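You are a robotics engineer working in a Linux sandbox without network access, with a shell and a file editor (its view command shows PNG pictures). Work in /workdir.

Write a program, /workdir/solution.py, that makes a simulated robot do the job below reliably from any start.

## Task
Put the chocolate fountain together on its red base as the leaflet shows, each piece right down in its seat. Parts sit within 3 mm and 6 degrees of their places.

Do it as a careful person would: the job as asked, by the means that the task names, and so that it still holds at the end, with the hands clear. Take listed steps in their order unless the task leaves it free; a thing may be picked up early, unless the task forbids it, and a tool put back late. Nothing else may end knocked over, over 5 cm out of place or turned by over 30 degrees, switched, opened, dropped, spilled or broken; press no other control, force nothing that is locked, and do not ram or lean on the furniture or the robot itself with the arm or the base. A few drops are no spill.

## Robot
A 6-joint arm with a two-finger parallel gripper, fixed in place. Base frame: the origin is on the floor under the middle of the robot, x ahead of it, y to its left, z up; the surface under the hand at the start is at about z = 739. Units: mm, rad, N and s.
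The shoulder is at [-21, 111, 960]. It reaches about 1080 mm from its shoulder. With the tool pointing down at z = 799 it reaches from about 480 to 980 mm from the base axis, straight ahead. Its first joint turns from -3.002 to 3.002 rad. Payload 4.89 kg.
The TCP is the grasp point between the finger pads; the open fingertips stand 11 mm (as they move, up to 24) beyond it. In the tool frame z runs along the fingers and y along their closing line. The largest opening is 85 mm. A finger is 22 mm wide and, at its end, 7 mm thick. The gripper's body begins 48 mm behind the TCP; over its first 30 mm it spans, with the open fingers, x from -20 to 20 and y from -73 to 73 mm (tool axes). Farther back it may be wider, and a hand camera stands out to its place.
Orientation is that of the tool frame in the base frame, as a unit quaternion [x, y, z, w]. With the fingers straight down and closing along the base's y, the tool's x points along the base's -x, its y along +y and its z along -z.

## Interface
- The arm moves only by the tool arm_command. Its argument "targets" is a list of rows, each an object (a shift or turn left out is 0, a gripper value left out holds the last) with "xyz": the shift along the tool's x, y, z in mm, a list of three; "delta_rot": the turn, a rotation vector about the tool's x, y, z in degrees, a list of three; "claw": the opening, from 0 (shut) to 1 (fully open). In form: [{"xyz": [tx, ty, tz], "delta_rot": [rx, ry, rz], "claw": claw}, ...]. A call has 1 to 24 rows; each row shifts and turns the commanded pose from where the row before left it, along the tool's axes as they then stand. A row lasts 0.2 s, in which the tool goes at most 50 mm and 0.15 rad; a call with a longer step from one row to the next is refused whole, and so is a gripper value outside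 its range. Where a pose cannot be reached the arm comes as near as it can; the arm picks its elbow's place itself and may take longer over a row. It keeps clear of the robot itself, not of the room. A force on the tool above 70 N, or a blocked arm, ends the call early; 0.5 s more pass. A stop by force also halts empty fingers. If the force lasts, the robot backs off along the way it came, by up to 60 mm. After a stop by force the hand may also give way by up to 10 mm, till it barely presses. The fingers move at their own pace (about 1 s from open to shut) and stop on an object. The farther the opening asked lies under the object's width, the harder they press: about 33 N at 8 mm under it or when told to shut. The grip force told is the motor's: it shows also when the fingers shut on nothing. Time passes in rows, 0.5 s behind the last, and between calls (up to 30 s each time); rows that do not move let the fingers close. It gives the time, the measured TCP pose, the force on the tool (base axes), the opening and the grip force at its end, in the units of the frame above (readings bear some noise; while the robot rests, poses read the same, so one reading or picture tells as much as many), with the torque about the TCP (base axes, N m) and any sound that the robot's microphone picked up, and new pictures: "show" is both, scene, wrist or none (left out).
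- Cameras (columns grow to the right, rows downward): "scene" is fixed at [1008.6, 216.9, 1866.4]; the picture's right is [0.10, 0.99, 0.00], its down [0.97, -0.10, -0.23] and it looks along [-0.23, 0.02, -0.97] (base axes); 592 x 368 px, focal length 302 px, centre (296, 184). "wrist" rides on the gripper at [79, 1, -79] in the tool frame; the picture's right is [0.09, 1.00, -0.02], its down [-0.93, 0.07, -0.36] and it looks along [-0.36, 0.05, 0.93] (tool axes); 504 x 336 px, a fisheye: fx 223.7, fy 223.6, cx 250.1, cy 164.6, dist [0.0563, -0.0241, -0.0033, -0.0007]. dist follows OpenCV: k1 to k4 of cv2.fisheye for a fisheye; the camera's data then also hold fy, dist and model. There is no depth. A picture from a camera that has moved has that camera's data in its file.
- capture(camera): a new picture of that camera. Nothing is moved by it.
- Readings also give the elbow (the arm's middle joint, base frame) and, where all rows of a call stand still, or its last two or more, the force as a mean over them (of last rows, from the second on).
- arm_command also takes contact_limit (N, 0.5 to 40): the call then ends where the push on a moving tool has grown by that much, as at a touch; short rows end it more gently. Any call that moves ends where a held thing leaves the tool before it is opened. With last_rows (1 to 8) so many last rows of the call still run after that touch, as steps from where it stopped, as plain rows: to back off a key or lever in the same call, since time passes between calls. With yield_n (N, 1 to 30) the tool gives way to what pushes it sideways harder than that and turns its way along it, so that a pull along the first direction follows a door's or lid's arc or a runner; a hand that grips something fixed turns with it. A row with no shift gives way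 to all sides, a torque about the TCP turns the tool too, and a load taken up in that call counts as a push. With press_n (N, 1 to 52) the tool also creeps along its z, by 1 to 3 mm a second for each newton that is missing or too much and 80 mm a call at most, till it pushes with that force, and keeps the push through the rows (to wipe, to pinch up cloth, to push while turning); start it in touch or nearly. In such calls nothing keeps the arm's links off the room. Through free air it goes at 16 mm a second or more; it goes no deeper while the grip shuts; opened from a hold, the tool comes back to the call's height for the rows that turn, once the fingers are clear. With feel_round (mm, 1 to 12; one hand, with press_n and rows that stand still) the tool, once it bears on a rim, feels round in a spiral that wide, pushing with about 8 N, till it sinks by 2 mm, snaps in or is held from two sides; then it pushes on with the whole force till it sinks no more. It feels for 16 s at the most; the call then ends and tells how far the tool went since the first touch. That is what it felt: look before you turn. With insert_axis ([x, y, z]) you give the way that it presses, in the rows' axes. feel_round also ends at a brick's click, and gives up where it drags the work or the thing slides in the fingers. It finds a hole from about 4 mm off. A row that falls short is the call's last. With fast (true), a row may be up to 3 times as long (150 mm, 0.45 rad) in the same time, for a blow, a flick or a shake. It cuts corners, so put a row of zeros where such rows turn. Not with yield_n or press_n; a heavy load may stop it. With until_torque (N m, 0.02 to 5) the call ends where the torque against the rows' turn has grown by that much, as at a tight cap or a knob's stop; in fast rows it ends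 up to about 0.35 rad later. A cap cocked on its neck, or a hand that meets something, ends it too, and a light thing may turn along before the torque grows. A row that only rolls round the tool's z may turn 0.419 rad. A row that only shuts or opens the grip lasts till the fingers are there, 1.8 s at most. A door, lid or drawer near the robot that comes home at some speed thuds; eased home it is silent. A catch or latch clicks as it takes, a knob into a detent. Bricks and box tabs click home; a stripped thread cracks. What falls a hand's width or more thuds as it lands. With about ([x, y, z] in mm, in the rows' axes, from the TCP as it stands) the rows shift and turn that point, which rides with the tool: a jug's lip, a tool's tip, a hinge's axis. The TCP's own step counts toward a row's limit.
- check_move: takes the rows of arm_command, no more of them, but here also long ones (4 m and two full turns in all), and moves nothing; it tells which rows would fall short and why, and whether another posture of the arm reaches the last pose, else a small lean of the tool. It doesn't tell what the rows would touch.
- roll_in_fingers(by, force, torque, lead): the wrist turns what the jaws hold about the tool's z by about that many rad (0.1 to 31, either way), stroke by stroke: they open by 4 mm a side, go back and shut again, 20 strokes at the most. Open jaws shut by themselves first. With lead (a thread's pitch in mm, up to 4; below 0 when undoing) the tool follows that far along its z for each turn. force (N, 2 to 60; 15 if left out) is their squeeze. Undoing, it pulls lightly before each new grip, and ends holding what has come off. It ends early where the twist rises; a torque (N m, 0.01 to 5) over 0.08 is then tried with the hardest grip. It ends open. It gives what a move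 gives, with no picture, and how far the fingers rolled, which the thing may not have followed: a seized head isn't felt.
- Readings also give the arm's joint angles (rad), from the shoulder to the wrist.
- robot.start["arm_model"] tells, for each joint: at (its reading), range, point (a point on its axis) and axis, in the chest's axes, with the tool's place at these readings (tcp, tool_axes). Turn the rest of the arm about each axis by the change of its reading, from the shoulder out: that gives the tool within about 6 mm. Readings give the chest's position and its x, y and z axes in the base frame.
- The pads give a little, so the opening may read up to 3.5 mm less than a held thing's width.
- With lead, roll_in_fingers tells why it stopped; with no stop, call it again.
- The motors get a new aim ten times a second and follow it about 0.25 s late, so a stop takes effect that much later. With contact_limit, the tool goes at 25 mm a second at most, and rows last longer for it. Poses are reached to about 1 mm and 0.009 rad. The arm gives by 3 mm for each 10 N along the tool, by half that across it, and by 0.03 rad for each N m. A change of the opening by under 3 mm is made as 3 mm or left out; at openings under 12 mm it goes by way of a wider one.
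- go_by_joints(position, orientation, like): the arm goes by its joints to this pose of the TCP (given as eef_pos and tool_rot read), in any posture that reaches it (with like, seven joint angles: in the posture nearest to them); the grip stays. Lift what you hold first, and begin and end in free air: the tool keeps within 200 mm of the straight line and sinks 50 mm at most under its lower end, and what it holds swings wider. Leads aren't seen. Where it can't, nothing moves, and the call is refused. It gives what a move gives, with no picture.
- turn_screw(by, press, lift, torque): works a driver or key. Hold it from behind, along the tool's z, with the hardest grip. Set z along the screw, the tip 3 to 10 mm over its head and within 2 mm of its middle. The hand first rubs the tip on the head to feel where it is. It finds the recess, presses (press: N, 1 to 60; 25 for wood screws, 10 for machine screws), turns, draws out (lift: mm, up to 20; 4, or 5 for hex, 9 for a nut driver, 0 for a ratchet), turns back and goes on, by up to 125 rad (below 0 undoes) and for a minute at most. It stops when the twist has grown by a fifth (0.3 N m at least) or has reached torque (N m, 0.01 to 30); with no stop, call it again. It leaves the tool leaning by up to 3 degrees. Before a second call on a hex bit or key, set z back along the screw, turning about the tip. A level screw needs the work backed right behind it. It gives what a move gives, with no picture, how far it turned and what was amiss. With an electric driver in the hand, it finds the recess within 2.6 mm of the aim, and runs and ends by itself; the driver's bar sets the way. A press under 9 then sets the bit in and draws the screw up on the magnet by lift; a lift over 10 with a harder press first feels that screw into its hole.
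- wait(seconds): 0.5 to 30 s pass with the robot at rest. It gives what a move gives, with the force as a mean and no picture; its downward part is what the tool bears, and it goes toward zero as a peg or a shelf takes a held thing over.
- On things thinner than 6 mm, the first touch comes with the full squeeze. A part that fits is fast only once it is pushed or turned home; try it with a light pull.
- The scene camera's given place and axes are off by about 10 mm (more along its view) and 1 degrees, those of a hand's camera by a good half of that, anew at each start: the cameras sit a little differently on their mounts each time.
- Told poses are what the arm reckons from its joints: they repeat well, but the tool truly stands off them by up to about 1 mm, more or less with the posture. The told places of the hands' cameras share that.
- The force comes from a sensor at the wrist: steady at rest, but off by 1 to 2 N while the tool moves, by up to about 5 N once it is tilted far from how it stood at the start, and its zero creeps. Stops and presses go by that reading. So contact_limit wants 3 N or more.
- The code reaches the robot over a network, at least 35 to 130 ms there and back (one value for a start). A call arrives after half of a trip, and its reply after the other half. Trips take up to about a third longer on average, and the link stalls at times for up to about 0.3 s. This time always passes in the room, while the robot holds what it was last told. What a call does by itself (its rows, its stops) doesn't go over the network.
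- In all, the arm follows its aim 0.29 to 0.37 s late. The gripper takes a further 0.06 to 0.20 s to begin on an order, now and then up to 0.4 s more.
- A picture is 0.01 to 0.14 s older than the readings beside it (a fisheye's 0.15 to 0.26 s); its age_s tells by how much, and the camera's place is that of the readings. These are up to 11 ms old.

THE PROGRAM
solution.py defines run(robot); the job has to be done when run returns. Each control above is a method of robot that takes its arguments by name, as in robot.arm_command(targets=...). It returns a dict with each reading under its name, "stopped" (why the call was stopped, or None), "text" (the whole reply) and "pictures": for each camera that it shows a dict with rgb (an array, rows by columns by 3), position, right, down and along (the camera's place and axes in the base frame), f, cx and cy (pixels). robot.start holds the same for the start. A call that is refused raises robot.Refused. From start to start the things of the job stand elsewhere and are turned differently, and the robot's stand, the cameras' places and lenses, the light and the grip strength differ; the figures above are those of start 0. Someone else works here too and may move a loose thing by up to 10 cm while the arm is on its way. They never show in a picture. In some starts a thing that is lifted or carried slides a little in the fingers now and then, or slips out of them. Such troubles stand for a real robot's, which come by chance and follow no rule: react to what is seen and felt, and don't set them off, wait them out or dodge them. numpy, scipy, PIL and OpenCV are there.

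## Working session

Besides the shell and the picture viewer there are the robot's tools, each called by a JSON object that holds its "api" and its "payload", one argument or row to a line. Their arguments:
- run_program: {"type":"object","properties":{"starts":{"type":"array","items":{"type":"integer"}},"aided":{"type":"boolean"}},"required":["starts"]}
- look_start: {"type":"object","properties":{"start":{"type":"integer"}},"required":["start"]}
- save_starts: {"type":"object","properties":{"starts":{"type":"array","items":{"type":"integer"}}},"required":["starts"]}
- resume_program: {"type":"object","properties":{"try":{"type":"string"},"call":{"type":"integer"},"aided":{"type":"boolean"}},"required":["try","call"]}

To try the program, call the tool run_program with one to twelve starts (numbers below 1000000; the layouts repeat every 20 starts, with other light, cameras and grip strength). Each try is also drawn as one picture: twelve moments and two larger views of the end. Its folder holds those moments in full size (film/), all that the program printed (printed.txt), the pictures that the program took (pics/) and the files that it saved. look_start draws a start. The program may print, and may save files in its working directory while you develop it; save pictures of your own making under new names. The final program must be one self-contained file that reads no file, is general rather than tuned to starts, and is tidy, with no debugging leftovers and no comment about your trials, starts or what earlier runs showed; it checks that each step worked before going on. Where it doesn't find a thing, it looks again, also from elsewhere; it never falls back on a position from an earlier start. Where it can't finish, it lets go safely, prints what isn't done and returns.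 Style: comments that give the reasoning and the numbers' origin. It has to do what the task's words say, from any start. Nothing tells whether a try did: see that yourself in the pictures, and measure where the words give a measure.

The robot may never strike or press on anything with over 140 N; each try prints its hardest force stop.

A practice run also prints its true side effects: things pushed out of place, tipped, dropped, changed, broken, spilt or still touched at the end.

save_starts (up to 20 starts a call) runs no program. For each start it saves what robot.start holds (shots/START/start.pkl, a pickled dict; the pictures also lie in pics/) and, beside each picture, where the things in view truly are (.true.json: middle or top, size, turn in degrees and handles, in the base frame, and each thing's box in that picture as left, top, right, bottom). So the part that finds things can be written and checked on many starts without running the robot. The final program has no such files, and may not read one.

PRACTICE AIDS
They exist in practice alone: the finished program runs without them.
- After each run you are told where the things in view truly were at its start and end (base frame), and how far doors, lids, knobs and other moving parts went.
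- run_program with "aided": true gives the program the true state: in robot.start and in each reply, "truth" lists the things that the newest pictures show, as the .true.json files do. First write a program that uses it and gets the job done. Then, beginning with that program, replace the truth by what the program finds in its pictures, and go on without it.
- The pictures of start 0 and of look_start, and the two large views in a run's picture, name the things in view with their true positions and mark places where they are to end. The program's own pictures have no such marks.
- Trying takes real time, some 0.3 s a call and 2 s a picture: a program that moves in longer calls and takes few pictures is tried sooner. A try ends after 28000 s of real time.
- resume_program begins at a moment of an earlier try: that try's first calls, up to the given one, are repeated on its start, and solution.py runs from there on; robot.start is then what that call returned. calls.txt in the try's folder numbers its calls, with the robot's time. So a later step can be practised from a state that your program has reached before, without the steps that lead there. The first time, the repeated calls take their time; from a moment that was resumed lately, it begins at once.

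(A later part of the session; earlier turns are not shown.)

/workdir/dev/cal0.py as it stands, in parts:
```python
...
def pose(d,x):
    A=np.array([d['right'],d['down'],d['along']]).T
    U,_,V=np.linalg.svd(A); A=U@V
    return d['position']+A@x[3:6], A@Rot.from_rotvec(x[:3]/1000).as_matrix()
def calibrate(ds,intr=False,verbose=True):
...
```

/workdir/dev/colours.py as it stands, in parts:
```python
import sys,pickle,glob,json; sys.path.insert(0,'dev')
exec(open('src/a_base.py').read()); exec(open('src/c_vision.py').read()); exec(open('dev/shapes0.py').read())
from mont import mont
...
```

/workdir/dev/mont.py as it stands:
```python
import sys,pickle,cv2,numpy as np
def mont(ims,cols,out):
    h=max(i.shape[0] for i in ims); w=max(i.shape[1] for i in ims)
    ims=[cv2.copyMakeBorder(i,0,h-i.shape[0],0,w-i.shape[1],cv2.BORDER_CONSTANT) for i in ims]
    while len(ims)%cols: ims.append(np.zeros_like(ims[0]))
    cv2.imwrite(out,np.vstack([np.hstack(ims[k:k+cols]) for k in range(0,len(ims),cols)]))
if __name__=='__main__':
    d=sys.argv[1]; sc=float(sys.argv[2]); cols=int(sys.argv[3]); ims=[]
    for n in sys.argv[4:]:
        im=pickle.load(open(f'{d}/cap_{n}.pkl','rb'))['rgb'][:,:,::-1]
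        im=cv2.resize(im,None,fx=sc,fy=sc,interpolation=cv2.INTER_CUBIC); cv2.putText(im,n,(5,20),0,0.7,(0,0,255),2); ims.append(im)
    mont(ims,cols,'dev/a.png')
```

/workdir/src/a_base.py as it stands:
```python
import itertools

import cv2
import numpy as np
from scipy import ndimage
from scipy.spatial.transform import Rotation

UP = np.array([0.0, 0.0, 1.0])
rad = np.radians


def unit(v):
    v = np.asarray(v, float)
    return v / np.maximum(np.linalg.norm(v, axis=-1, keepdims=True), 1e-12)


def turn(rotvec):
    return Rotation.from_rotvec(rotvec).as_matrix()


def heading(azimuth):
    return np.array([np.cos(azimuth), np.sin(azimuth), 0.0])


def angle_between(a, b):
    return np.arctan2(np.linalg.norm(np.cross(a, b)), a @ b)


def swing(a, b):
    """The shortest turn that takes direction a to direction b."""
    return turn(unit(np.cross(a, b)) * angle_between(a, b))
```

View /workdir/dev/a.png

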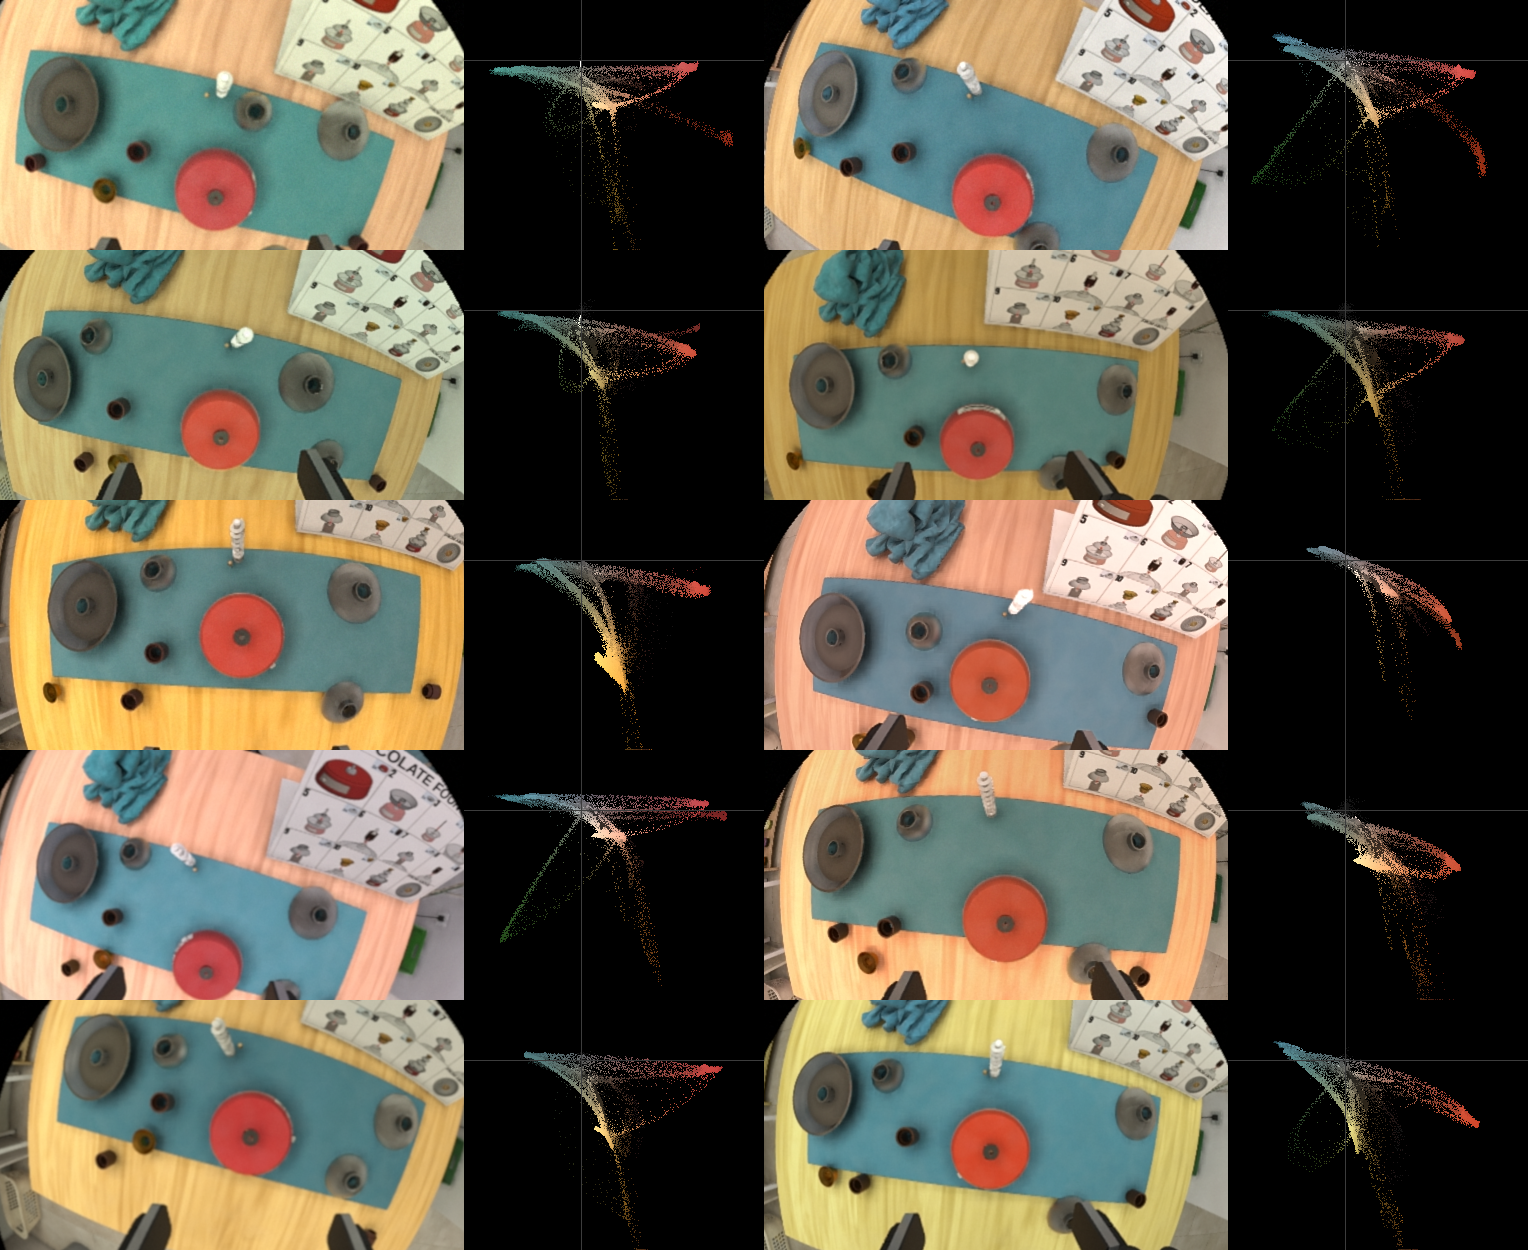

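```bash
cd /workdir; cat > src/b_shapes.py <<'EOF'
# ------------------------------------------------------------------------------ the pieces

class Shape:
    """A solid of revolution.

    The profile (radius, height) runs anticlockwise round the section; SHARP marks the
    corners that show as circles in a picture.
    """

    def __init__(self, colour, profile, flight=None):
        self.colour = colour
        self.corners = np.array([p[:2] for p in profile], float)
        self.sides = list(zip(self.corners, np.roll(self.corners, -1, axis=0)))
        self.radius, self.height = self.corners.max(axis=0)
        # Each curve is (radius, first height, last height, turns): circles, and a screw's edge.
        self.curves = [(p[0], p[1], p[1], 1) for p in profile if SHARP in p[2:]]
        self.flight = flight
        if flight:
            self.curves.append(flight)
        skin = [self.curve(r, z, z, 1, 8.0)[0] for a, b in self.sides
                for r, z in np.linspace(a, b, int(np.linalg.norm(b - a) / 8) + 1, endpoint=False)]
        self.skin = np.vstack(skin + ([self.curve(*flight, 8.0)[0]] if flight else []))

    @staticmethod
    def curve(r, z0, z1, turns, spacing):
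        sweep = 2 * np.pi * turns
        t = np.linspace(0, 1, int(np.clip(abs(sweep) * r / spacing, 8, 120)), endpoint=False)
        cos, sin = np.cos(sweep * t), np.sin(sweep * t)
        return (np.column_stack([r * cos, r * sin, z0 + (z1 - z0) * t]),
                unit(np.column_stack([-r * sweep * sin, r * sweep * cos, z1 - z0 + 0 * t])))

    def outline(self, eye, spacing):
        """Points and tangents of the sharp edges, and of the limbs as seen from eye."""
        points, tangents = map(list, zip(*(self.curve(*c, spacing) for c in self.curves)))
        for (r0, z0), (r1, z1) in self.sides:
            if z1 - z0 < 1.5:
                continue
            # A sight line grazes a cone where the cone's normal is square to it.
            cosine = (r0 + (eye[2] - z0) * (r1 - r0) / (z1 - z0)) / max(np.hypot(*eye[:2]), 1e-6)
            if abs(cosine) > 0.98:
                continue
            n = int(np.hypot(r1 - r0, z1 - z0) / spacing) + 1
            for side in (-1, 1):
                out = heading(np.arctan2(eye[1], eye[0]) + side * np.arccos(cosine))
                along = out * (r1 - r0) + UP * (z1 - z0)
                points.append(out * r0 + UP * z0 + np.outer(np.arange(n) + 0.5, along / n))
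                tangents.append(np.tile(unit(along), (n, 1)))
        return np.vstack(points), np.vstack(tangents)

    def hides(self, eye, points):
        """Which of the points lie behind this solid."""
        way, far = unit(eye - points), np.linalg.norm(eye - points, axis=1)[:, None]
        r0, z0 = self.corners.T
        dr, dz = (np.roll(self.corners, -1, axis=0) - self.corners).T
        dz = np.where(np.abs(dz) < 0.01, 0.01, dz)  # a flat ring is a very blunt cone
        # At distance t along a sight line each cone's radius is r + k t; the line meets the
        # cone where its own distance from the axis equals that.
        r, k = r0 + (points[:, 2:] - z0) * dr / dz, way[:, 2:] * dr / dz
        a = (way[:, :2] ** 2).sum(1)[:, None] - k * k
        b = (way[:, :2] * points[:, :2]).sum(1)[:, None] - r * k
        c = (points[:, :2] ** 2).sum(1)[:, None] - r * r
        hidden = np.zeros(len(points), bool)
        with np.errstate(invalid="ignore", divide="ignore"):
            root = np.sqrt(b * b - a * c)
            for t in ((root - b) / a, (-root - b) / a):
                share = (points[:, 2:] + t * way[:, 2:] - z0) / dz
                hidden |= ((t > 0.7) & (t < far) & (share >= 0) & (share <= 1)).any(1)
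        return hidden

    def depth(self, rise):
        """How far the lowest point lies under the middle, if the axis' z is rise."""
        r, z = self.corners.T
        return np.max(r * np.sqrt(max(1 - rise ** 2, 0)) - (z - self.height / 2) * rise)


def tier_profile(rim):
    dome = [(18.2 + (rim - 18.2) * share, z) for share, z in ((0.94, 5), (0.77, 11.5), (0.45, 17))]
    return [(10.2, 2, SHARP), (rim, 0, SHARP), *dome, (18.2, 19.9, SHARP), (18.2, 35.6, SHARP),
            (15.3, 35.6), (14.4, 34.5, SHARP), (14.4, 25.6), (10.2, 25.6, SHARP)]


# The sections were measured from calibrated close-ups of one set.  Other sets differ from it
# by one common factor, which is fitted together with the camera's mount.
SHARP = "sharp"
SHAPES = {
    "base": Shape("red", [
        (0, 0), (69.8, 0.5, SHARP), (74.8, 5), (68, 48), (64.8, 53.5), (62.2, 56, SHARP),
        (12.9, 55.8, SHARP), (12.6, 65.4, SHARP), (3.6, 65.4), (3.6, 79), (2.6, 80.4, SHARP), (0, 80.4)]),
    "basin": Shape("neutral", [
        (14.7, 0, SHARP), (66, 0), (70.7, 3.1, SHARP), (89.7, 37.6, SHARP), (84.8, 37.1, SHARP),
        (69.5, 5.5, SHARP), (19.1, 2.6, SHARP), (19.1, 26.1, SHARP), (15.3, 26.1), (14.4, 25, SHARP)]),
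    "auger": Shape("neutral", [
        (0, 0), (9, 0, SHARP), (9, 16.8, SHARP), (4.5, 16.8), (4.5, 164.3, SHARP), (0, 164.3)],
        flight=(9, 19, 157, 6.7)),
    "column piece": Shape("dark", [
        (10.2, 0, SHARP), (13.6, 0.2, SHARP), (13.8, 8.8), (18.0, 8.8, SHARP), (18.1, 40.9, SHARP),
        (15.3, 40.9), (14.4, 39.9, SHARP), (14.4, 31.2, SHARP), (10.2, 31.2, SHARP)]),
    "large tier": Shape("neutral", tier_profile(60.3)),
    "medium tier": Shape("neutral", tier_profile(48.7)),
    "small tier": Shape("neutral", tier_profile(36.8)),
    "crown": Shape("gold", [
        (10.2, 0, SHARP), (13.6, 0.1, SHARP), (13.7, 8.6), (17.9, 8.6, SHARP), (17.9, 19.9, SHARP),
        (25.2, 28.5, SHARP), (23.3, 29.5, SHARP), (16, 21.1), (10.2, 21.1, SHARP)]),
}


class Rig:
    """What is calibrated once in a run: the error of the hand camera's told pose (a turn and
    a shift in its own axes) and the size of this set of pieces."""

    def __init__(self):
        self.mount = np.zeros(6)
        self.scale = 1.0


class Part:
    """A piece at a pose: its middle, and its axes with z from foot to top."""

    def __init__(self, kind, rig, middle, axes=np.eye(3)):
        self.kind, self.shape, self.rig = kind, SHAPES[kind], rig
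        self.middle, self.axes = np.array(middle, float), axes

    def posed(self, middle, axes):
        return Part(self.kind, self.rig, middle, axes)

    def take_pose(self, other):
        self.middle, self.axes = other.middle, other.axes

    @property
    def axis(self):
        return self.axes[:, 2]

    @property
    def tilt(self):
        return angle_between(self.axis, UP)

    def to_world(self, points):
        return self.middle + self.rig.scale * (points - UP * self.shape.height / 2) @ self.axes.T

    def to_own(self, points):
        return (points - self.middle) @ self.axes / self.rig.scale + UP * self.shape.height / 2

    def at(self, height):
        """The point of the axis at this height of the profile."""
        return self.to_world(UP * height)

    def skin(self):
        return self.to_world(self.shape.skin)


EOF
cat > src/c_vision.py <<'EOF'
# ---------------------------------------------------------------------------------- seeing

def finger_reach(opening):
    """How far the fingertips stand beyond the TCP: they swing forward as they close."""
    return np.interp(opening, (0, 36, 60, 85), (24, 23, 19.5, 11))


def chroma(rgb):
    """Log ratios of red and of blue to green, which shadows leave alone, and the brightness."""
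    smooth = cv2.GaussianBlur(rgb.astype(np.float32), (0, 0), 0.8)
    red, green, blue = np.moveaxis(np.log(smooth + 8), -1, 0)  # + 8 calms the noise in the dark
    return np.dstack([red - green, blue - green, smooth.mean(-1)])


class View:
    """A picture of the hand camera, with the hand's state when it was taken."""

    def __init__(self, picture, tcp, tool, opening, rig):
        self.data, self.tcp, self.tool, self.opening, self.rig = picture, tcp, tool, opening, rig
        self.rgb = picture["rgb"].astype(np.float32)
        u, _, v = np.linalg.svd(np.column_stack([picture[k] for k in ("right", "down", "along")]))
        self.told_axes = u @ v
        # Edge directions as doubled angles: an outline that lies on edges scores 1, one on
        # plain or cluttered ground 0.  Slopes under 5 grey levels a pixel count as grain.
        dy, dx = np.gradient(cv2.GaussianBlur(self.rgb, (0, 0), 0.8), axis=(0, 1))
        self.edges = ((dx + 1j * dy) ** 2).sum(-1) / ((dx * dx + dy * dy).sum(-1) + 5.0 ** 2)

    @property
    def eye(self):
        return self.data["position"] + self.told_axes @ self.rig.mount[3:]

    @property
    def axes(self):
        return self.told_axes @ turn(self.rig.mount[:3])

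    def project(self, points):
        d = self.data
        v = (points - self.eye) @ self.axes
        r = np.maximum(np.hypot(v[..., 0], v[..., 1]), 1e-9)
        t = np.minimum(np.arctan2(r, v[..., 2]), 1.4)  # beyond this the lens formula folds back
        k = t * np.polyval([*d["dist"][::-1], 1], t * t) / r
        return np.stack([d["cx"] + d["f"] * k * v[..., 0], d["cy"] + d["fy"] * k * v[..., 1]], -1)

    def shows(self, points):
        """Which points lie in the lit part of the picture and not behind a finger."""
        d, (height, width) = self.data, self.rgb.shape[:2]
        x, y = np.moveaxis(self.project(points), -1, 0)
        seen = (x > 4) & (x < width - 5) & (y > 4) & (y < height - 5)
        seen &= np.hypot(x - d["cx"], y - d["cy"]) < 0.47 * width
        eye, way = (self.eye - self.tcp) @ self.tool, (points - self.eye) @ self.tool
        half, tip = self.opening / 2, finger_reach(self.opening)
        pad = ((-13, half - 1.5, tip - 42), (13, half + 15, tip + 2))
        links = ((-22, min(half - 6, 14), -80), (22, 75, tip - 35))
        for box, side in itertools.product((pad, links), (-1, 1)):
            t = (np.multiply(box, (1, side, 1)) - eye) / (way[..., None, :] + 1e-12)
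            enter, leave = t.min(-2).max(-1), t.max(-2).min(-1)
            seen &= ~((enter < leave) & (enter < 1) & (leave > 0))
        return seen

    def lookup(self, image, pixels):
        x, y = np.moveaxis(np.rint(pixels).astype(int), -1, 0)
        return image[np.clip(y, 0, image.shape[0] - 1), np.clip(x, 0, image.shape[1] - 1)]

    def outline(self, part, others=()):
        """The part's visible edge points 2.5 px apart, their pixels and their normals."""
        eye = part.to_own(self.eye)
        spacing = 2.5 * np.linalg.norm(self.eye - part.middle) / self.data["f"]
        own, tangents = part.shape.outline(eye, spacing)
        points = part.to_world(own)
        keep = ~part.shape.hides(eye, own) & self.shows(points)
        sight = unit(part.middle - self.eye)
        for other in others:
            reach = sum(np.hypot(p.shape.radius, p.shape.height / 2) for p in (part, other))
            if other is not part and np.linalg.norm(np.cross(other.middle - self.eye, sight)) < reach:
                keep &= ~other.shape.hides(other.to_own(self.eye), other.to_own(points))
        points = points[keep]
        pixels = self.project(points)
        along = unit(self.project(points + 0.1 * tangents[keep] @ part.axes.T) - pixels)
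        return points, pixels, along[:, ::-1] * (1, -1)

    def agreement(self, pixels, normals):
        """How well the picture's edges run along an outline, point by point (-1 to 1)."""
        return (self.lookup(self.edges, pixels) * (normals @ (1, -1j)) ** 2).real

    def edge_offsets(self, pixels, normals, reach):
        """How far along each normal the best colour edge lies, and how clear it is (0 to 1)."""
        steps = np.arange(-reach - 1.5, reach + 1.6, 0.5)
        line = pixels[:, None] + steps[:, None] * normals[:, None]
        aside = (normals[:, ::-1] * (1, -1))[:, None]
        colours = sum(cv2.remap(self.rgb, (line + k * aside).astype(np.float32), None, cv2.INTER_LINEAR,
                                borderMode=cv2.BORDER_REPLICATE) for k in (-1, 0, 1)) / 3
        colours = ndimage.gaussian_filter1d(colours, 1.0, axis=1, mode="nearest")
        slope = np.linalg.norm(colours[:, 2:] - colours[:, :-2], axis=2)
        before, here, after = slope[:, :-2], slope[:, 1:-1], slope[:, 2:]
        peak = (here > before) & (here >= after)
        at = steps[2:-2] + 0.25 * (after - before) / np.maximum(2 * here - before - after, 1e-6)
        clear = peak * here ** 2 / (here ** 2 + 8.0 ** 2)
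        best = np.arange(len(line)), np.argmax(clear * np.exp(-(steps[2:-2] / reach) ** 2), axis=1)
        return np.where(peak, at, 0)[best], clear[best]

    @functools.cached_property
    def colours(self):
        """Masks of the colours that matter, for pictures from well above the table.

        Light and colour cast vary, so they are judged against the wood and the mat in this
        same picture.  They are loose: they only propose places for the edges to confirm.
        """
        tint = chroma(self.rgb)
        red, blue, light = np.moveaxis(tint, -1, 0)
        ground = grid_points(self.eye[:2], 400, 10, TABLE_Z).reshape(-1, 3)
        ground = ground[self.shows(ground) & (np.hypot(ground[:, 0], ground[:, 1]) > 450)]
        ground = self.lookup(tint, self.project(ground))
        warm = ground[(ground[:, 0] - ground[:, 1] > 0.25) & (ground[:, 0] < 0.5)]
        wood = np.median(warm, axis=0) if len(warm) > 20 else (0.2, -0.4, 180)
        teal = red < min(-0.1, 0.35 * np.percentile(red, 10))
        bare = (np.hypot(red - wood[0], (blue - wood[1]) / 1.5) < 0.1) & (light > 0.65 * wood[2])
        gold = (blue < np.clip(wood[1] - 0.15, -0.65, -0.45)) & (red > 0.03) & (light < 0.62 * wood[2])
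        return {"teal": teal, "wood": bare, "gold": gold & (red < 0.75),
                "red": (red > 0.55) & (light > 0.25 * wood[2]),
                "dark": (light < 0.33 * wood[2]) & (red > -0.05) & (blue > -0.6),
                "neutral": ~teal & ~bare & (red < 0.22) & (blue > -0.33) & (light > 0.2 * wood[2])}


def grid_points(centre, reach, step, z):
    line = np.arange(-reach, reach + 0.1, step)
    return np.stack(np.meshgrid(centre[0] + line, centre[1] + line, [z], indexing="ij"), -1)[:, :, 0]


def colour_share(views, colour, points):
    """For each point, the share of the views showing it in which it has that colour."""
    seen = np.array([view.shows(points) for view in views])
    hits = np.array([view.lookup(view.colours[colour], view.project(points)) for view in views])
    return (seen & hits).sum(0) / np.maximum(seen.sum(0), 1)


def support(part, views, others=()):
    """How well the pictures bear out a pose: near 0 for a wrong one, 0.5 and up for a right one."""
    votes = np.concatenate([view.agreement(*view.outline(part, others)[1:]) for view in views])
    return votes.sum() / (len(votes) + 10)  # + 10: a handful of points proves nothing


def fit(parts, views, others=(), reaches=(4, 3, 2, 2, 1.5, 1.5), slack=5.0, sway=0.2, calibrate=False):
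    """Moves the parts, and with calibrate the rig too, till their outlines lie on the edges.

    This is Gauss-Newton with edges sought within reaches (px); slack (mm) and sway (rad) say
    how far the given poses are trusted.
    """
    rig, size = views[0].rig, 7 + 6 * len(parts)
    # The task gives the mount's error as some 0.6 degrees and 6 mm; sizes vary by some percent.
    spread = np.r_[np.repeat((0.015, 6, 0.05), (3, 3, 1)) * (1 if calibrate else 1e-6),
                   np.tile((slack, slack, slack, sway, sway, 0.5), len(parts))]
    moved = np.zeros(size)
    for reach in reaches:
        matrix, pull = np.diag(spread ** -2.0), -moved / spread ** 2
        for view, (i, part) in itertools.product(views, enumerate(parts)):
            points, pixels, normals = view.outline(part, others)
            if len(points) < 8:
                continue
            offsets, clear = view.edge_offsets(pixels, normals, reach)
            weights = 2 * clear / (1 + (3 * offsets / reach) ** 2)  # a clear edge is good to 0.7 px
            slope = np.column_stack([((view.project(points + 0.01 * d) - pixels) * normals).sum(1) / 0.01
                                     for d in np.eye(3)])
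            arms = points - part.middle
            jacobian = np.column_stack([np.cross(slope, points - view.eye) @ view.axes, -slope @ view.told_axes,
                                        (slope * arms).sum(1) / rig.scale, slope, np.cross(arms, slope) @ part.axes])
            index = np.r_[:7, 7 + 6 * i:13 + 6 * i]
            matrix[np.ix_(index, index)] += jacobian.T @ (jacobian * weights[:, None])
            pull[index] += jacobian.T @ (weights * offsets)
        step = spread * np.linalg.solve(matrix * np.outer(spread, spread), pull * spread)
        moved += step
        if calibrate:
            rig.mount, rig.scale = rig.mount + step[:6], rig.scale + step[6]
        for part, change in zip(parts, step[7:].reshape(-1, 6)):
            part.middle, part.axes = part.middle + change[:3], part.axes @ turn(change[3:])


def slide(part, views, others, across, up):
    """The best shift of a part within across and up (mm), as (support, shifted part)."""
    pixel = min(np.linalg.norm(view.eye - part.middle) / view.data["f"] for view in views)
    xy, z = (np.linspace(-r, r, 2 * int(r / pixel / 1.3) + 1) * (r > 1.3 * pixel) for r in (across, up))
    shifts = np.stack(np.meshgrid(xy, xy, z), -1).reshape(-1, 3)
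    votes, count = np.zeros(len(shifts)), 10
    for view in views:
        _, pixels, normals = view.outline(part, others)
        thin = len(pixels) // 150 + 1
        # Over a short way the outline only shifts in the picture, and many shifts look alike.
        moves = np.rint(view.project(part.middle + shifts) - view.project(part.middle)) @ (1, 1j)
        moves, which = np.unique(moves, return_inverse=True)
        moved = pixels[::thin] + np.column_stack([moves.real, moves.imag])[:, None]
        votes += thin * view.agreement(moved, normals[::thin]).sum(1)[which]
        count += len(pixels)
    return votes.max() / count, part.posed(part.middle + shifts[votes.argmax()], part.axes)


def best_pose(guesses, views, others, across, up, keep=3):
    """Slides each guess to its best place, fits the most promising, and gives (support, part)."""
    found = []
    for _, part in sorted((slide(g, views, others, across, up) for g in guesses), key=first)[-keep:]:
        fit([part], views, others)
        found.append((support(part, views, others), part))
    return max(found, key=first)


def tipped(tilts, count):
    """Axes tipped by each of the tilts (degrees) in count directions."""
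    return [turn(heading(a) * rad(t)) for t in tilts
            for a in np.linspace(0, 2 * np.pi, count if t % 180 else 1, endpoint=False)]


def spun(axes, shape):
    """The auger's flight makes its turn about its own axis matter."""
    return [a @ turn(UP * s) for a in axes for s in (rad(np.arange(0, 360, 60)) if shape.flight else [0])]


EOF
python3 - <<'EOF'
import re
s=open('src/a_base.py').read()
s=s.replace("import itertools\n","import functools\nimport itertools\n").replace("from scipy.spatial.transform","from scipy.spatial import cKDTree\nfrom scipy.spatial.transform")
s=s.replace("rad = np.radians\n","TABLE_Z = 739.0  # as the task gives it; only a first guess, the cameras find the true heights\nrad = np.radians\n")
s=s.replace("def unit(v):","def first(pair):\n    return pair[0]\n\n\ndef unit(v):")
open('src/a_base.py','w').write(s)
EOF
cat > dev/common.py <<'EOF'
import sys,pickle,glob,json,time,os; sys.path.insert(0,'dev')
os.environ['OMP_NUM_THREADS']='1'; os.environ['OPENBLAS_NUM_THREADS']='1'
for f in sorted(glob.glob('src/[a-y]*.py')): exec(compile(open(f).read(),f,'exec'))
from mont import mont
np.set_printoptions(suppress=True,linewidth=200,precision=2)
short={'fountain motor base':'base','fountain basin':'basin','fountain auger':'auger','column piece':'column piece','large fountain tier':'large tier','medium fountain tier':'medium tier','small fountain tier':'small tier','fountain crown':'crown'}
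def load(f,rig):
    d=pickle.load(open(f,'rb'))
    return View(d,np.array(d['eef']),Rotation.from_quat(d['rot']).as_matrix(),d['width'],rig)
def overlay(v,parts,others=(),size=500,crop=True):
    pxs=[v.outline(p,others)[1] for p in parts]; px=np.vstack(pxs)
    if crop and len(px): lo=np.maximum(px.min(0)-12,0).astype(int); hi=(px.max(0)+12).astype(int)
    else: lo=np.array([0,0]); hi=np.array(v.rgb.shape[1::-1])
    S=size/(hi-lo).max()
    im=cv2.resize(v.data['rgb'][lo[1]:hi[1],lo[0]:hi[0],::-1],None,fx=S,fy=S,interpolation=cv2.INTER_CUBIC)
    for q in px: cv2.circle(im,tuple(np.round((q-lo+0.5)*S-0.5).astype(int)),1 if S>1.8 else 0,(0,255,0),-1)
    return im
EOF
cat > dev/helix.py <<'EOF'
exec(open('dev/common.py').read())
rig=Rig(); rig.mount=np.array([-4.02e-3,12.55e-3,14.64e-3,4.87,0.66,-4.39])
vs=[load(f,rig) for f in ['runs/008_start13/cap_%s.pkl'%n for n in ('c0','c3','c4','c5','s0')]+['runs/007_start13/cap_%s.pkl'%n for n in ('auger_pre','auger_at')]]
prof=[(0, 0), (9, 0, SHARP), (9, 16.8, SHARP), (4.5, 16.8), (4.5, 164.3, SHARP), (0, 164.3)]
res=[]
for turns in np.r_[np.arange(5.6,8,0.15),-np.arange(5.6,8,0.3)]:
    SHAPES['auger']=Shape('neutral',prof,flight=(9,19,157,turns))
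    s,p=best_pose([Part('auger',rig,(578.9,24.5,753.3+82.15),a) for a in spun([np.eye(3)],SHAPES['auger'])],vs,(),0,0,2)
    res.append((s,turns,p)); print('%.2f:%.2f'%(turns,s),end=' ')
s,turns,p=max(res,key=first); print(p.middle,np.degrees(p.tilt))
ims=[overlay(v,[p]) for v in (vs[0],vs[3],vs[6])]
rig=Rig(); rig.scale=170/164.3
for n in ('auger_top','auger_mid','auger_low'):
    v=load('runs/004_start1/cap_%s.pkl'%n,rig) if 0 else None
    d=pickle.load(open('runs/004_start1/cap_%s.pkl'%n,'rb')); v=View(d,np.array(d['eef']),Rotation.from_quat(d['rot']).as_matrix(),85,rig)
    SHAPES['auger']=p.shape
    s,q=best_pose([Part('auger',rig,(581,118,839.5),a) for a in spun([np.eye(3)],p.shape)],[v],(),12,12,4); print(s,q.middle,np.degrees(q.tilt))
    ims.append(overlay(v,[q]))
cv2.imwrite('dev/a.png',np.hstack([cv2.copyMakeBorder(i,0,510-i.shape[0],0,2,cv2.BORDER_CONSTANT) for i in ims]))
EOF
python3 dev/helix.py
```

```text
5.60:0.36 5.75:0.37 5.90:0.35 6.05:0.34 6.20:0.34 6.35:0.36 6.50:0.38 6.65:0.40 6.80:0.44 6.95:0.46 7.10:0.46 7.25:0.44 7.40:0.41 7.55:0.39 7.70:0.37 7.85:0.35 8.00:0.34 -5.60:0.31 -5.90:0.32 -6.20:0.32 -6.50:0.33 -6.80:0.31 -7.10:0.31 -7.40:0.31 -7.70:0.31 -8.00:0.32 [578.56  24.44 834.41] 0.09942676146411294
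0.43950873600674795 [578.29 119.2  831.85] 2.815944493753204
0.47007250826254887 [578.3  119.41 842.02] 2.123726308398463
0.4184979196932298 [578.27 115.97 846.09] 0.7063794151904207
```

View /workdir/dev/a.png

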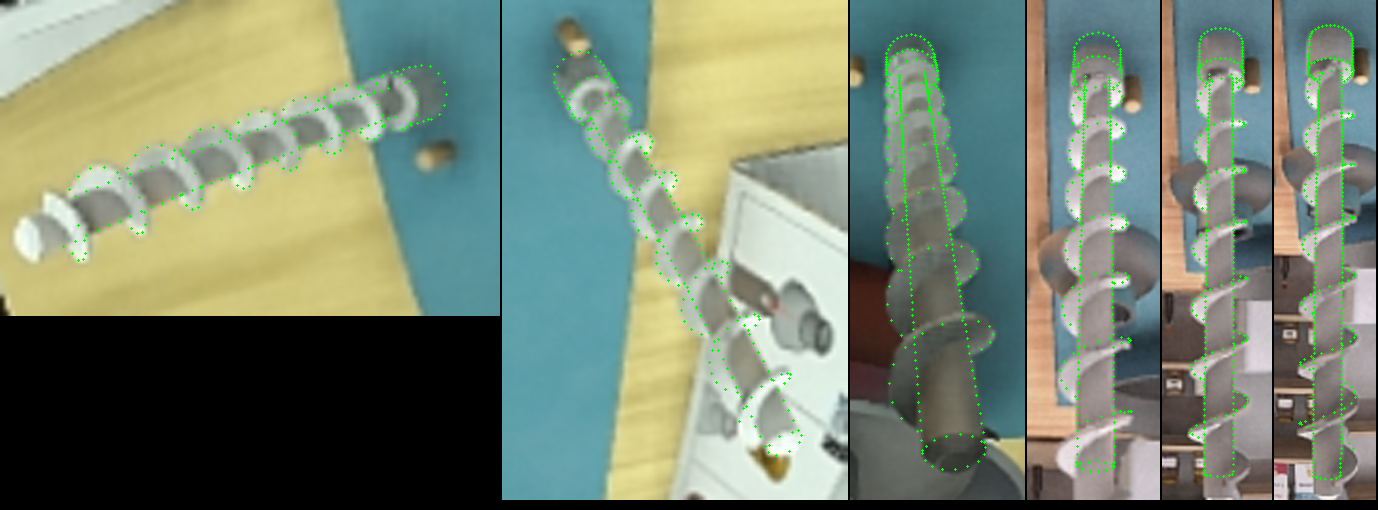

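```bash
cd /workdir && ls && cat src/a_base.py src/b_shapes.py
```

```text
dev
pics
runs
shots
solution.py
src
start0
import functools
import itertools

import cv2
import numpy as np
from scipy import ndimage
from scipy.spatial import cKDTree
from scipy.spatial.transform import Rotation

UP = np.array([0.0, 0.0, 1.0])
TABLE_Z = 739.0  # as the task gives it; only a first guess, the cameras find the true heights
rad = np.radians


def first(pair):
    return pair[0]


def unit(v):
    v = np.asarray(v, float)
    return v / np.maximum(np.linalg.norm(v, axis=-1, keepdims=True), 1e-12)


def turn(rotvec):
    return Rotation.from_rotvec(rotvec).as_matrix()


def heading(azimuth):
    return np.array([np.cos(azimuth), np.sin(azimuth), 0.0])


def angle_between(a, b):
    return np.arctan2(np.linalg.norm(np.cross(a, b)), a @ b)


def swing(a, b):
    """The shortest turn that takes direction a to direction b."""
    return turn(unit(np.cross(a, b)) * angle_between(a, b))


# ------------------------------------------------------------------------------ the pieces

class Shape:
    """A solid of revolution.

    The profile (radius, height) runs anticlockwise round the section; SHARP marks the
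    corners that show as circles in a picture.
    """

    def __init__(self, colour, profile, flight=None):
        self.colour = colour
        self.corners = np.array([p[:2] for p in profile], float)
        self.sides = list(zip(self.corners, np.roll(self.corners, -1, axis=0)))
        self.radius, self.height = self.corners.max(axis=0)
        # Each curve is (radius, first height, last height, turns): circles, and a screw's edge.
        self.curves = [(p[0], p[1], p[1], 1) for p in profile if SHARP in p[2:]]
        self.flight = flight
        if flight:
            self.curves.append(flight)
        skin = [self.curve(r, z, z, 1, 8.0)[0] for a, b in self.sides
                for r, z in np.linspace(a, b, int(np.linalg.norm(b - a) / 8) + 1, endpoint=False)]
        self.skin = np.vstack(skin + ([self.curve(*flight, 8.0)[0]] if flight else []))

    @staticmethod
    def curve(r, z0, z1, turns, spacing):
        sweep = 2 * np.pi * turns
        t = np.linspace(0, 1, int(np.clip(abs(sweep) * r / spacing, 8, 120)), endpoint=False)
        cos, sin = np.cos(sweep * t), np.sin(sweep * t)
        return (np.column_stack([r * cos, r * sin, z0 + (z1 - z0) * t]),
                unit(np.column_stack([-r * sweep * sin, r * sweep * cos, z1 - z0 + 0 * t])))

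    def outline(self, eye, spacing):
        """Points and tangents of the sharp edges, and of the limbs as seen from eye."""
        points, tangents = map(list, zip(*(self.curve(*c, spacing) for c in self.curves)))
        for (r0, z0), (r1, z1) in self.sides:
            if z1 - z0 < 1.5:
                continue
            # A sight line grazes a cone where the cone's normal is square to it.
            cosine = (r0 + (eye[2] - z0) * (r1 - r0) / (z1 - z0)) / max(np.hypot(*eye[:2]), 1e-6)
            if abs(cosine) > 0.98:
                continue
            n = int(np.hypot(r1 - r0, z1 - z0) / spacing) + 1
            for side in (-1, 1):
                out = heading(np.arctan2(eye[1], eye[0]) + side * np.arccos(cosine))
                along = out * (r1 - r0) + UP * (z1 - z0)
                points.append(out * r0 + UP * z0 + np.outer(np.arange(n) + 0.5, along / n))
                tangents.append(np.tile(unit(along), (n, 1)))
        return np.vstack(points), np.vstack(tangents)

    def hides(self, eye, points):
        """Which of the points lie behind this solid."""
        way, far = unit(eye - points), np.linalg.norm(eye - points, axis=1)[:, None]
        r0, z0 = self.corners.T
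        dr, dz = (np.roll(self.corners, -1, axis=0) - self.corners).T
        dz = np.where(np.abs(dz) < 0.01, 0.01, dz)  # a flat ring is a very blunt cone
        # At distance t along a sight line each cone's radius is r + k t; the line meets the
        # cone where its own distance from the axis equals that.
        r, k = r0 + (points[:, 2:] - z0) * dr / dz, way[:, 2:] * dr / dz
        a = (way[:, :2] ** 2).sum(1)[:, None] - k * k
        b = (way[:, :2] * points[:, :2]).sum(1)[:, None] - r * k
        c = (points[:, :2] ** 2).sum(1)[:, None] - r * r
        hidden = np.zeros(len(points), bool)
        with np.errstate(invalid="ignore", divide="ignore"):
            root = np.sqrt(b * b - a * c)
            for t in ((root - b) / a, (-root - b) / a):
                share = (points[:, 2:] + t * way[:, 2:] - z0) / dz
                hidden |= ((t > 0.7) & (t < far) & (share >= 0) & (share <= 1)).any(1)
        return hidden

    def depth(self, rise):
        """How far the lowest point lies under the middle, if the axis' z is rise."""
        r, z = self.corners.T
        return np.max(r * np.sqrt(max(1 - rise ** 2, 0)) - (z - self.height / 2) * rise)


def tier_profile(rim):
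    dome = [(18.2 + (rim - 18.2) * share, z) for share, z in ((0.94, 5), (0.77, 11.5), (0.45, 17))]
    return [(10.2, 2, SHARP), (rim, 0, SHARP), *dome, (18.2, 19.9, SHARP), (18.2, 35.6, SHARP),
            (15.3, 35.6), (14.4, 34.5, SHARP), (14.4, 25.6), (10.2, 25.6, SHARP)]


# The sections were measured from calibrated close-ups of one set.  Other sets differ from it
# by one common factor, which is fitted together with the camera's mount.
SHARP = "sharp"
SHAPES = {
    "base": Shape("red", [
        (0, 0), (69.8, 0.5, SHARP), (74.8, 5), (68, 48), (64.8, 53.5), (62.2, 56, SHARP),
        (12.9, 55.8, SHARP), (12.6, 65.4, SHARP), (3.6, 65.4), (3.6, 79), (2.6, 80.4, SHARP), (0, 80.4)]),
    "basin": Shape("neutral", [
        (14.7, 0, SHARP), (66, 0), (70.7, 3.1, SHARP), (89.7, 37.6, SHARP), (84.8, 37.1, SHARP),
        (69.5, 5.5, SHARP), (19.1, 2.6, SHARP), (19.1, 26.1, SHARP), (15.3, 26.1), (14.4, 25, SHARP)]),
    "auger": Shape("neutral", [
        (0, 0), (9, 0, SHARP), (9, 16.8, SHARP), (4.5, 16.8), (4.5, 164.3, SHARP), (0, 164.3)],
        flight=(9, 19, 157, 6.7)),
    "column piece": Shape("dark", [
        (10.2, 0, SHARP), (13.6, 0.2, SHARP), (13.8, 8.8), (18.0, 8.8, SHARP), (18.1, 40.9, SHARP),
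        (15.3, 40.9), (14.4, 39.9, SHARP), (14.4, 31.2, SHARP), (10.2, 31.2, SHARP)]),
    "large tier": Shape("neutral", tier_profile(60.3)),
    "medium tier": Shape("neutral", tier_profile(48.7)),
    "small tier": Shape("neutral", tier_profile(36.8)),
    "crown": Shape("gold", [
        (10.2, 0, SHARP), (13.6, 0.1, SHARP), (13.7, 8.6), (17.9, 8.6, SHARP), (17.9, 19.9, SHARP),
        (25.2, 28.5, SHARP), (23.3, 29.5, SHARP), (16, 21.1), (10.2, 21.1, SHARP)]),
}


class Rig:
    """What is calibrated once in a run: the error of the hand camera's told pose (a turn and
    a shift in its own axes) and the size of this set of pieces."""

    def __init__(self):
        self.mount = np.zeros(6)
        self.scale = 1.0


class Part:
    """A piece at a pose: its middle, and its axes with z from foot to top."""

    def __init__(self, kind, rig, middle, axes=np.eye(3)):
        self.kind, self.shape, self.rig = kind, SHAPES[kind], rig
        self.middle, self.axes = np.array(middle, float), axes

    def posed(self, middle, axes):
        return Part(self.kind, self.rig, middle, axes)

    def take_pose(self, other):
        self.middle, self.axes = other.middle, other.axes

    @property
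    def axis(self):
        return self.axes[:, 2]

    @property
    def tilt(self):
        return angle_between(self.axis, UP)

    def to_world(self, points):
        return self.middle + self.rig.scale * (points - UP * self.shape.height / 2) @ self.axes.T

    def to_own(self, points):
        return (points - self.middle) @ self.axes / self.rig.scale + UP * self.shape.height / 2

    def at(self, height):
        """The point of the axis at this height of the profile."""
        return self.to_world(UP * height)

    def skin(self):
        return self.to_world(self.shape.skin)
```

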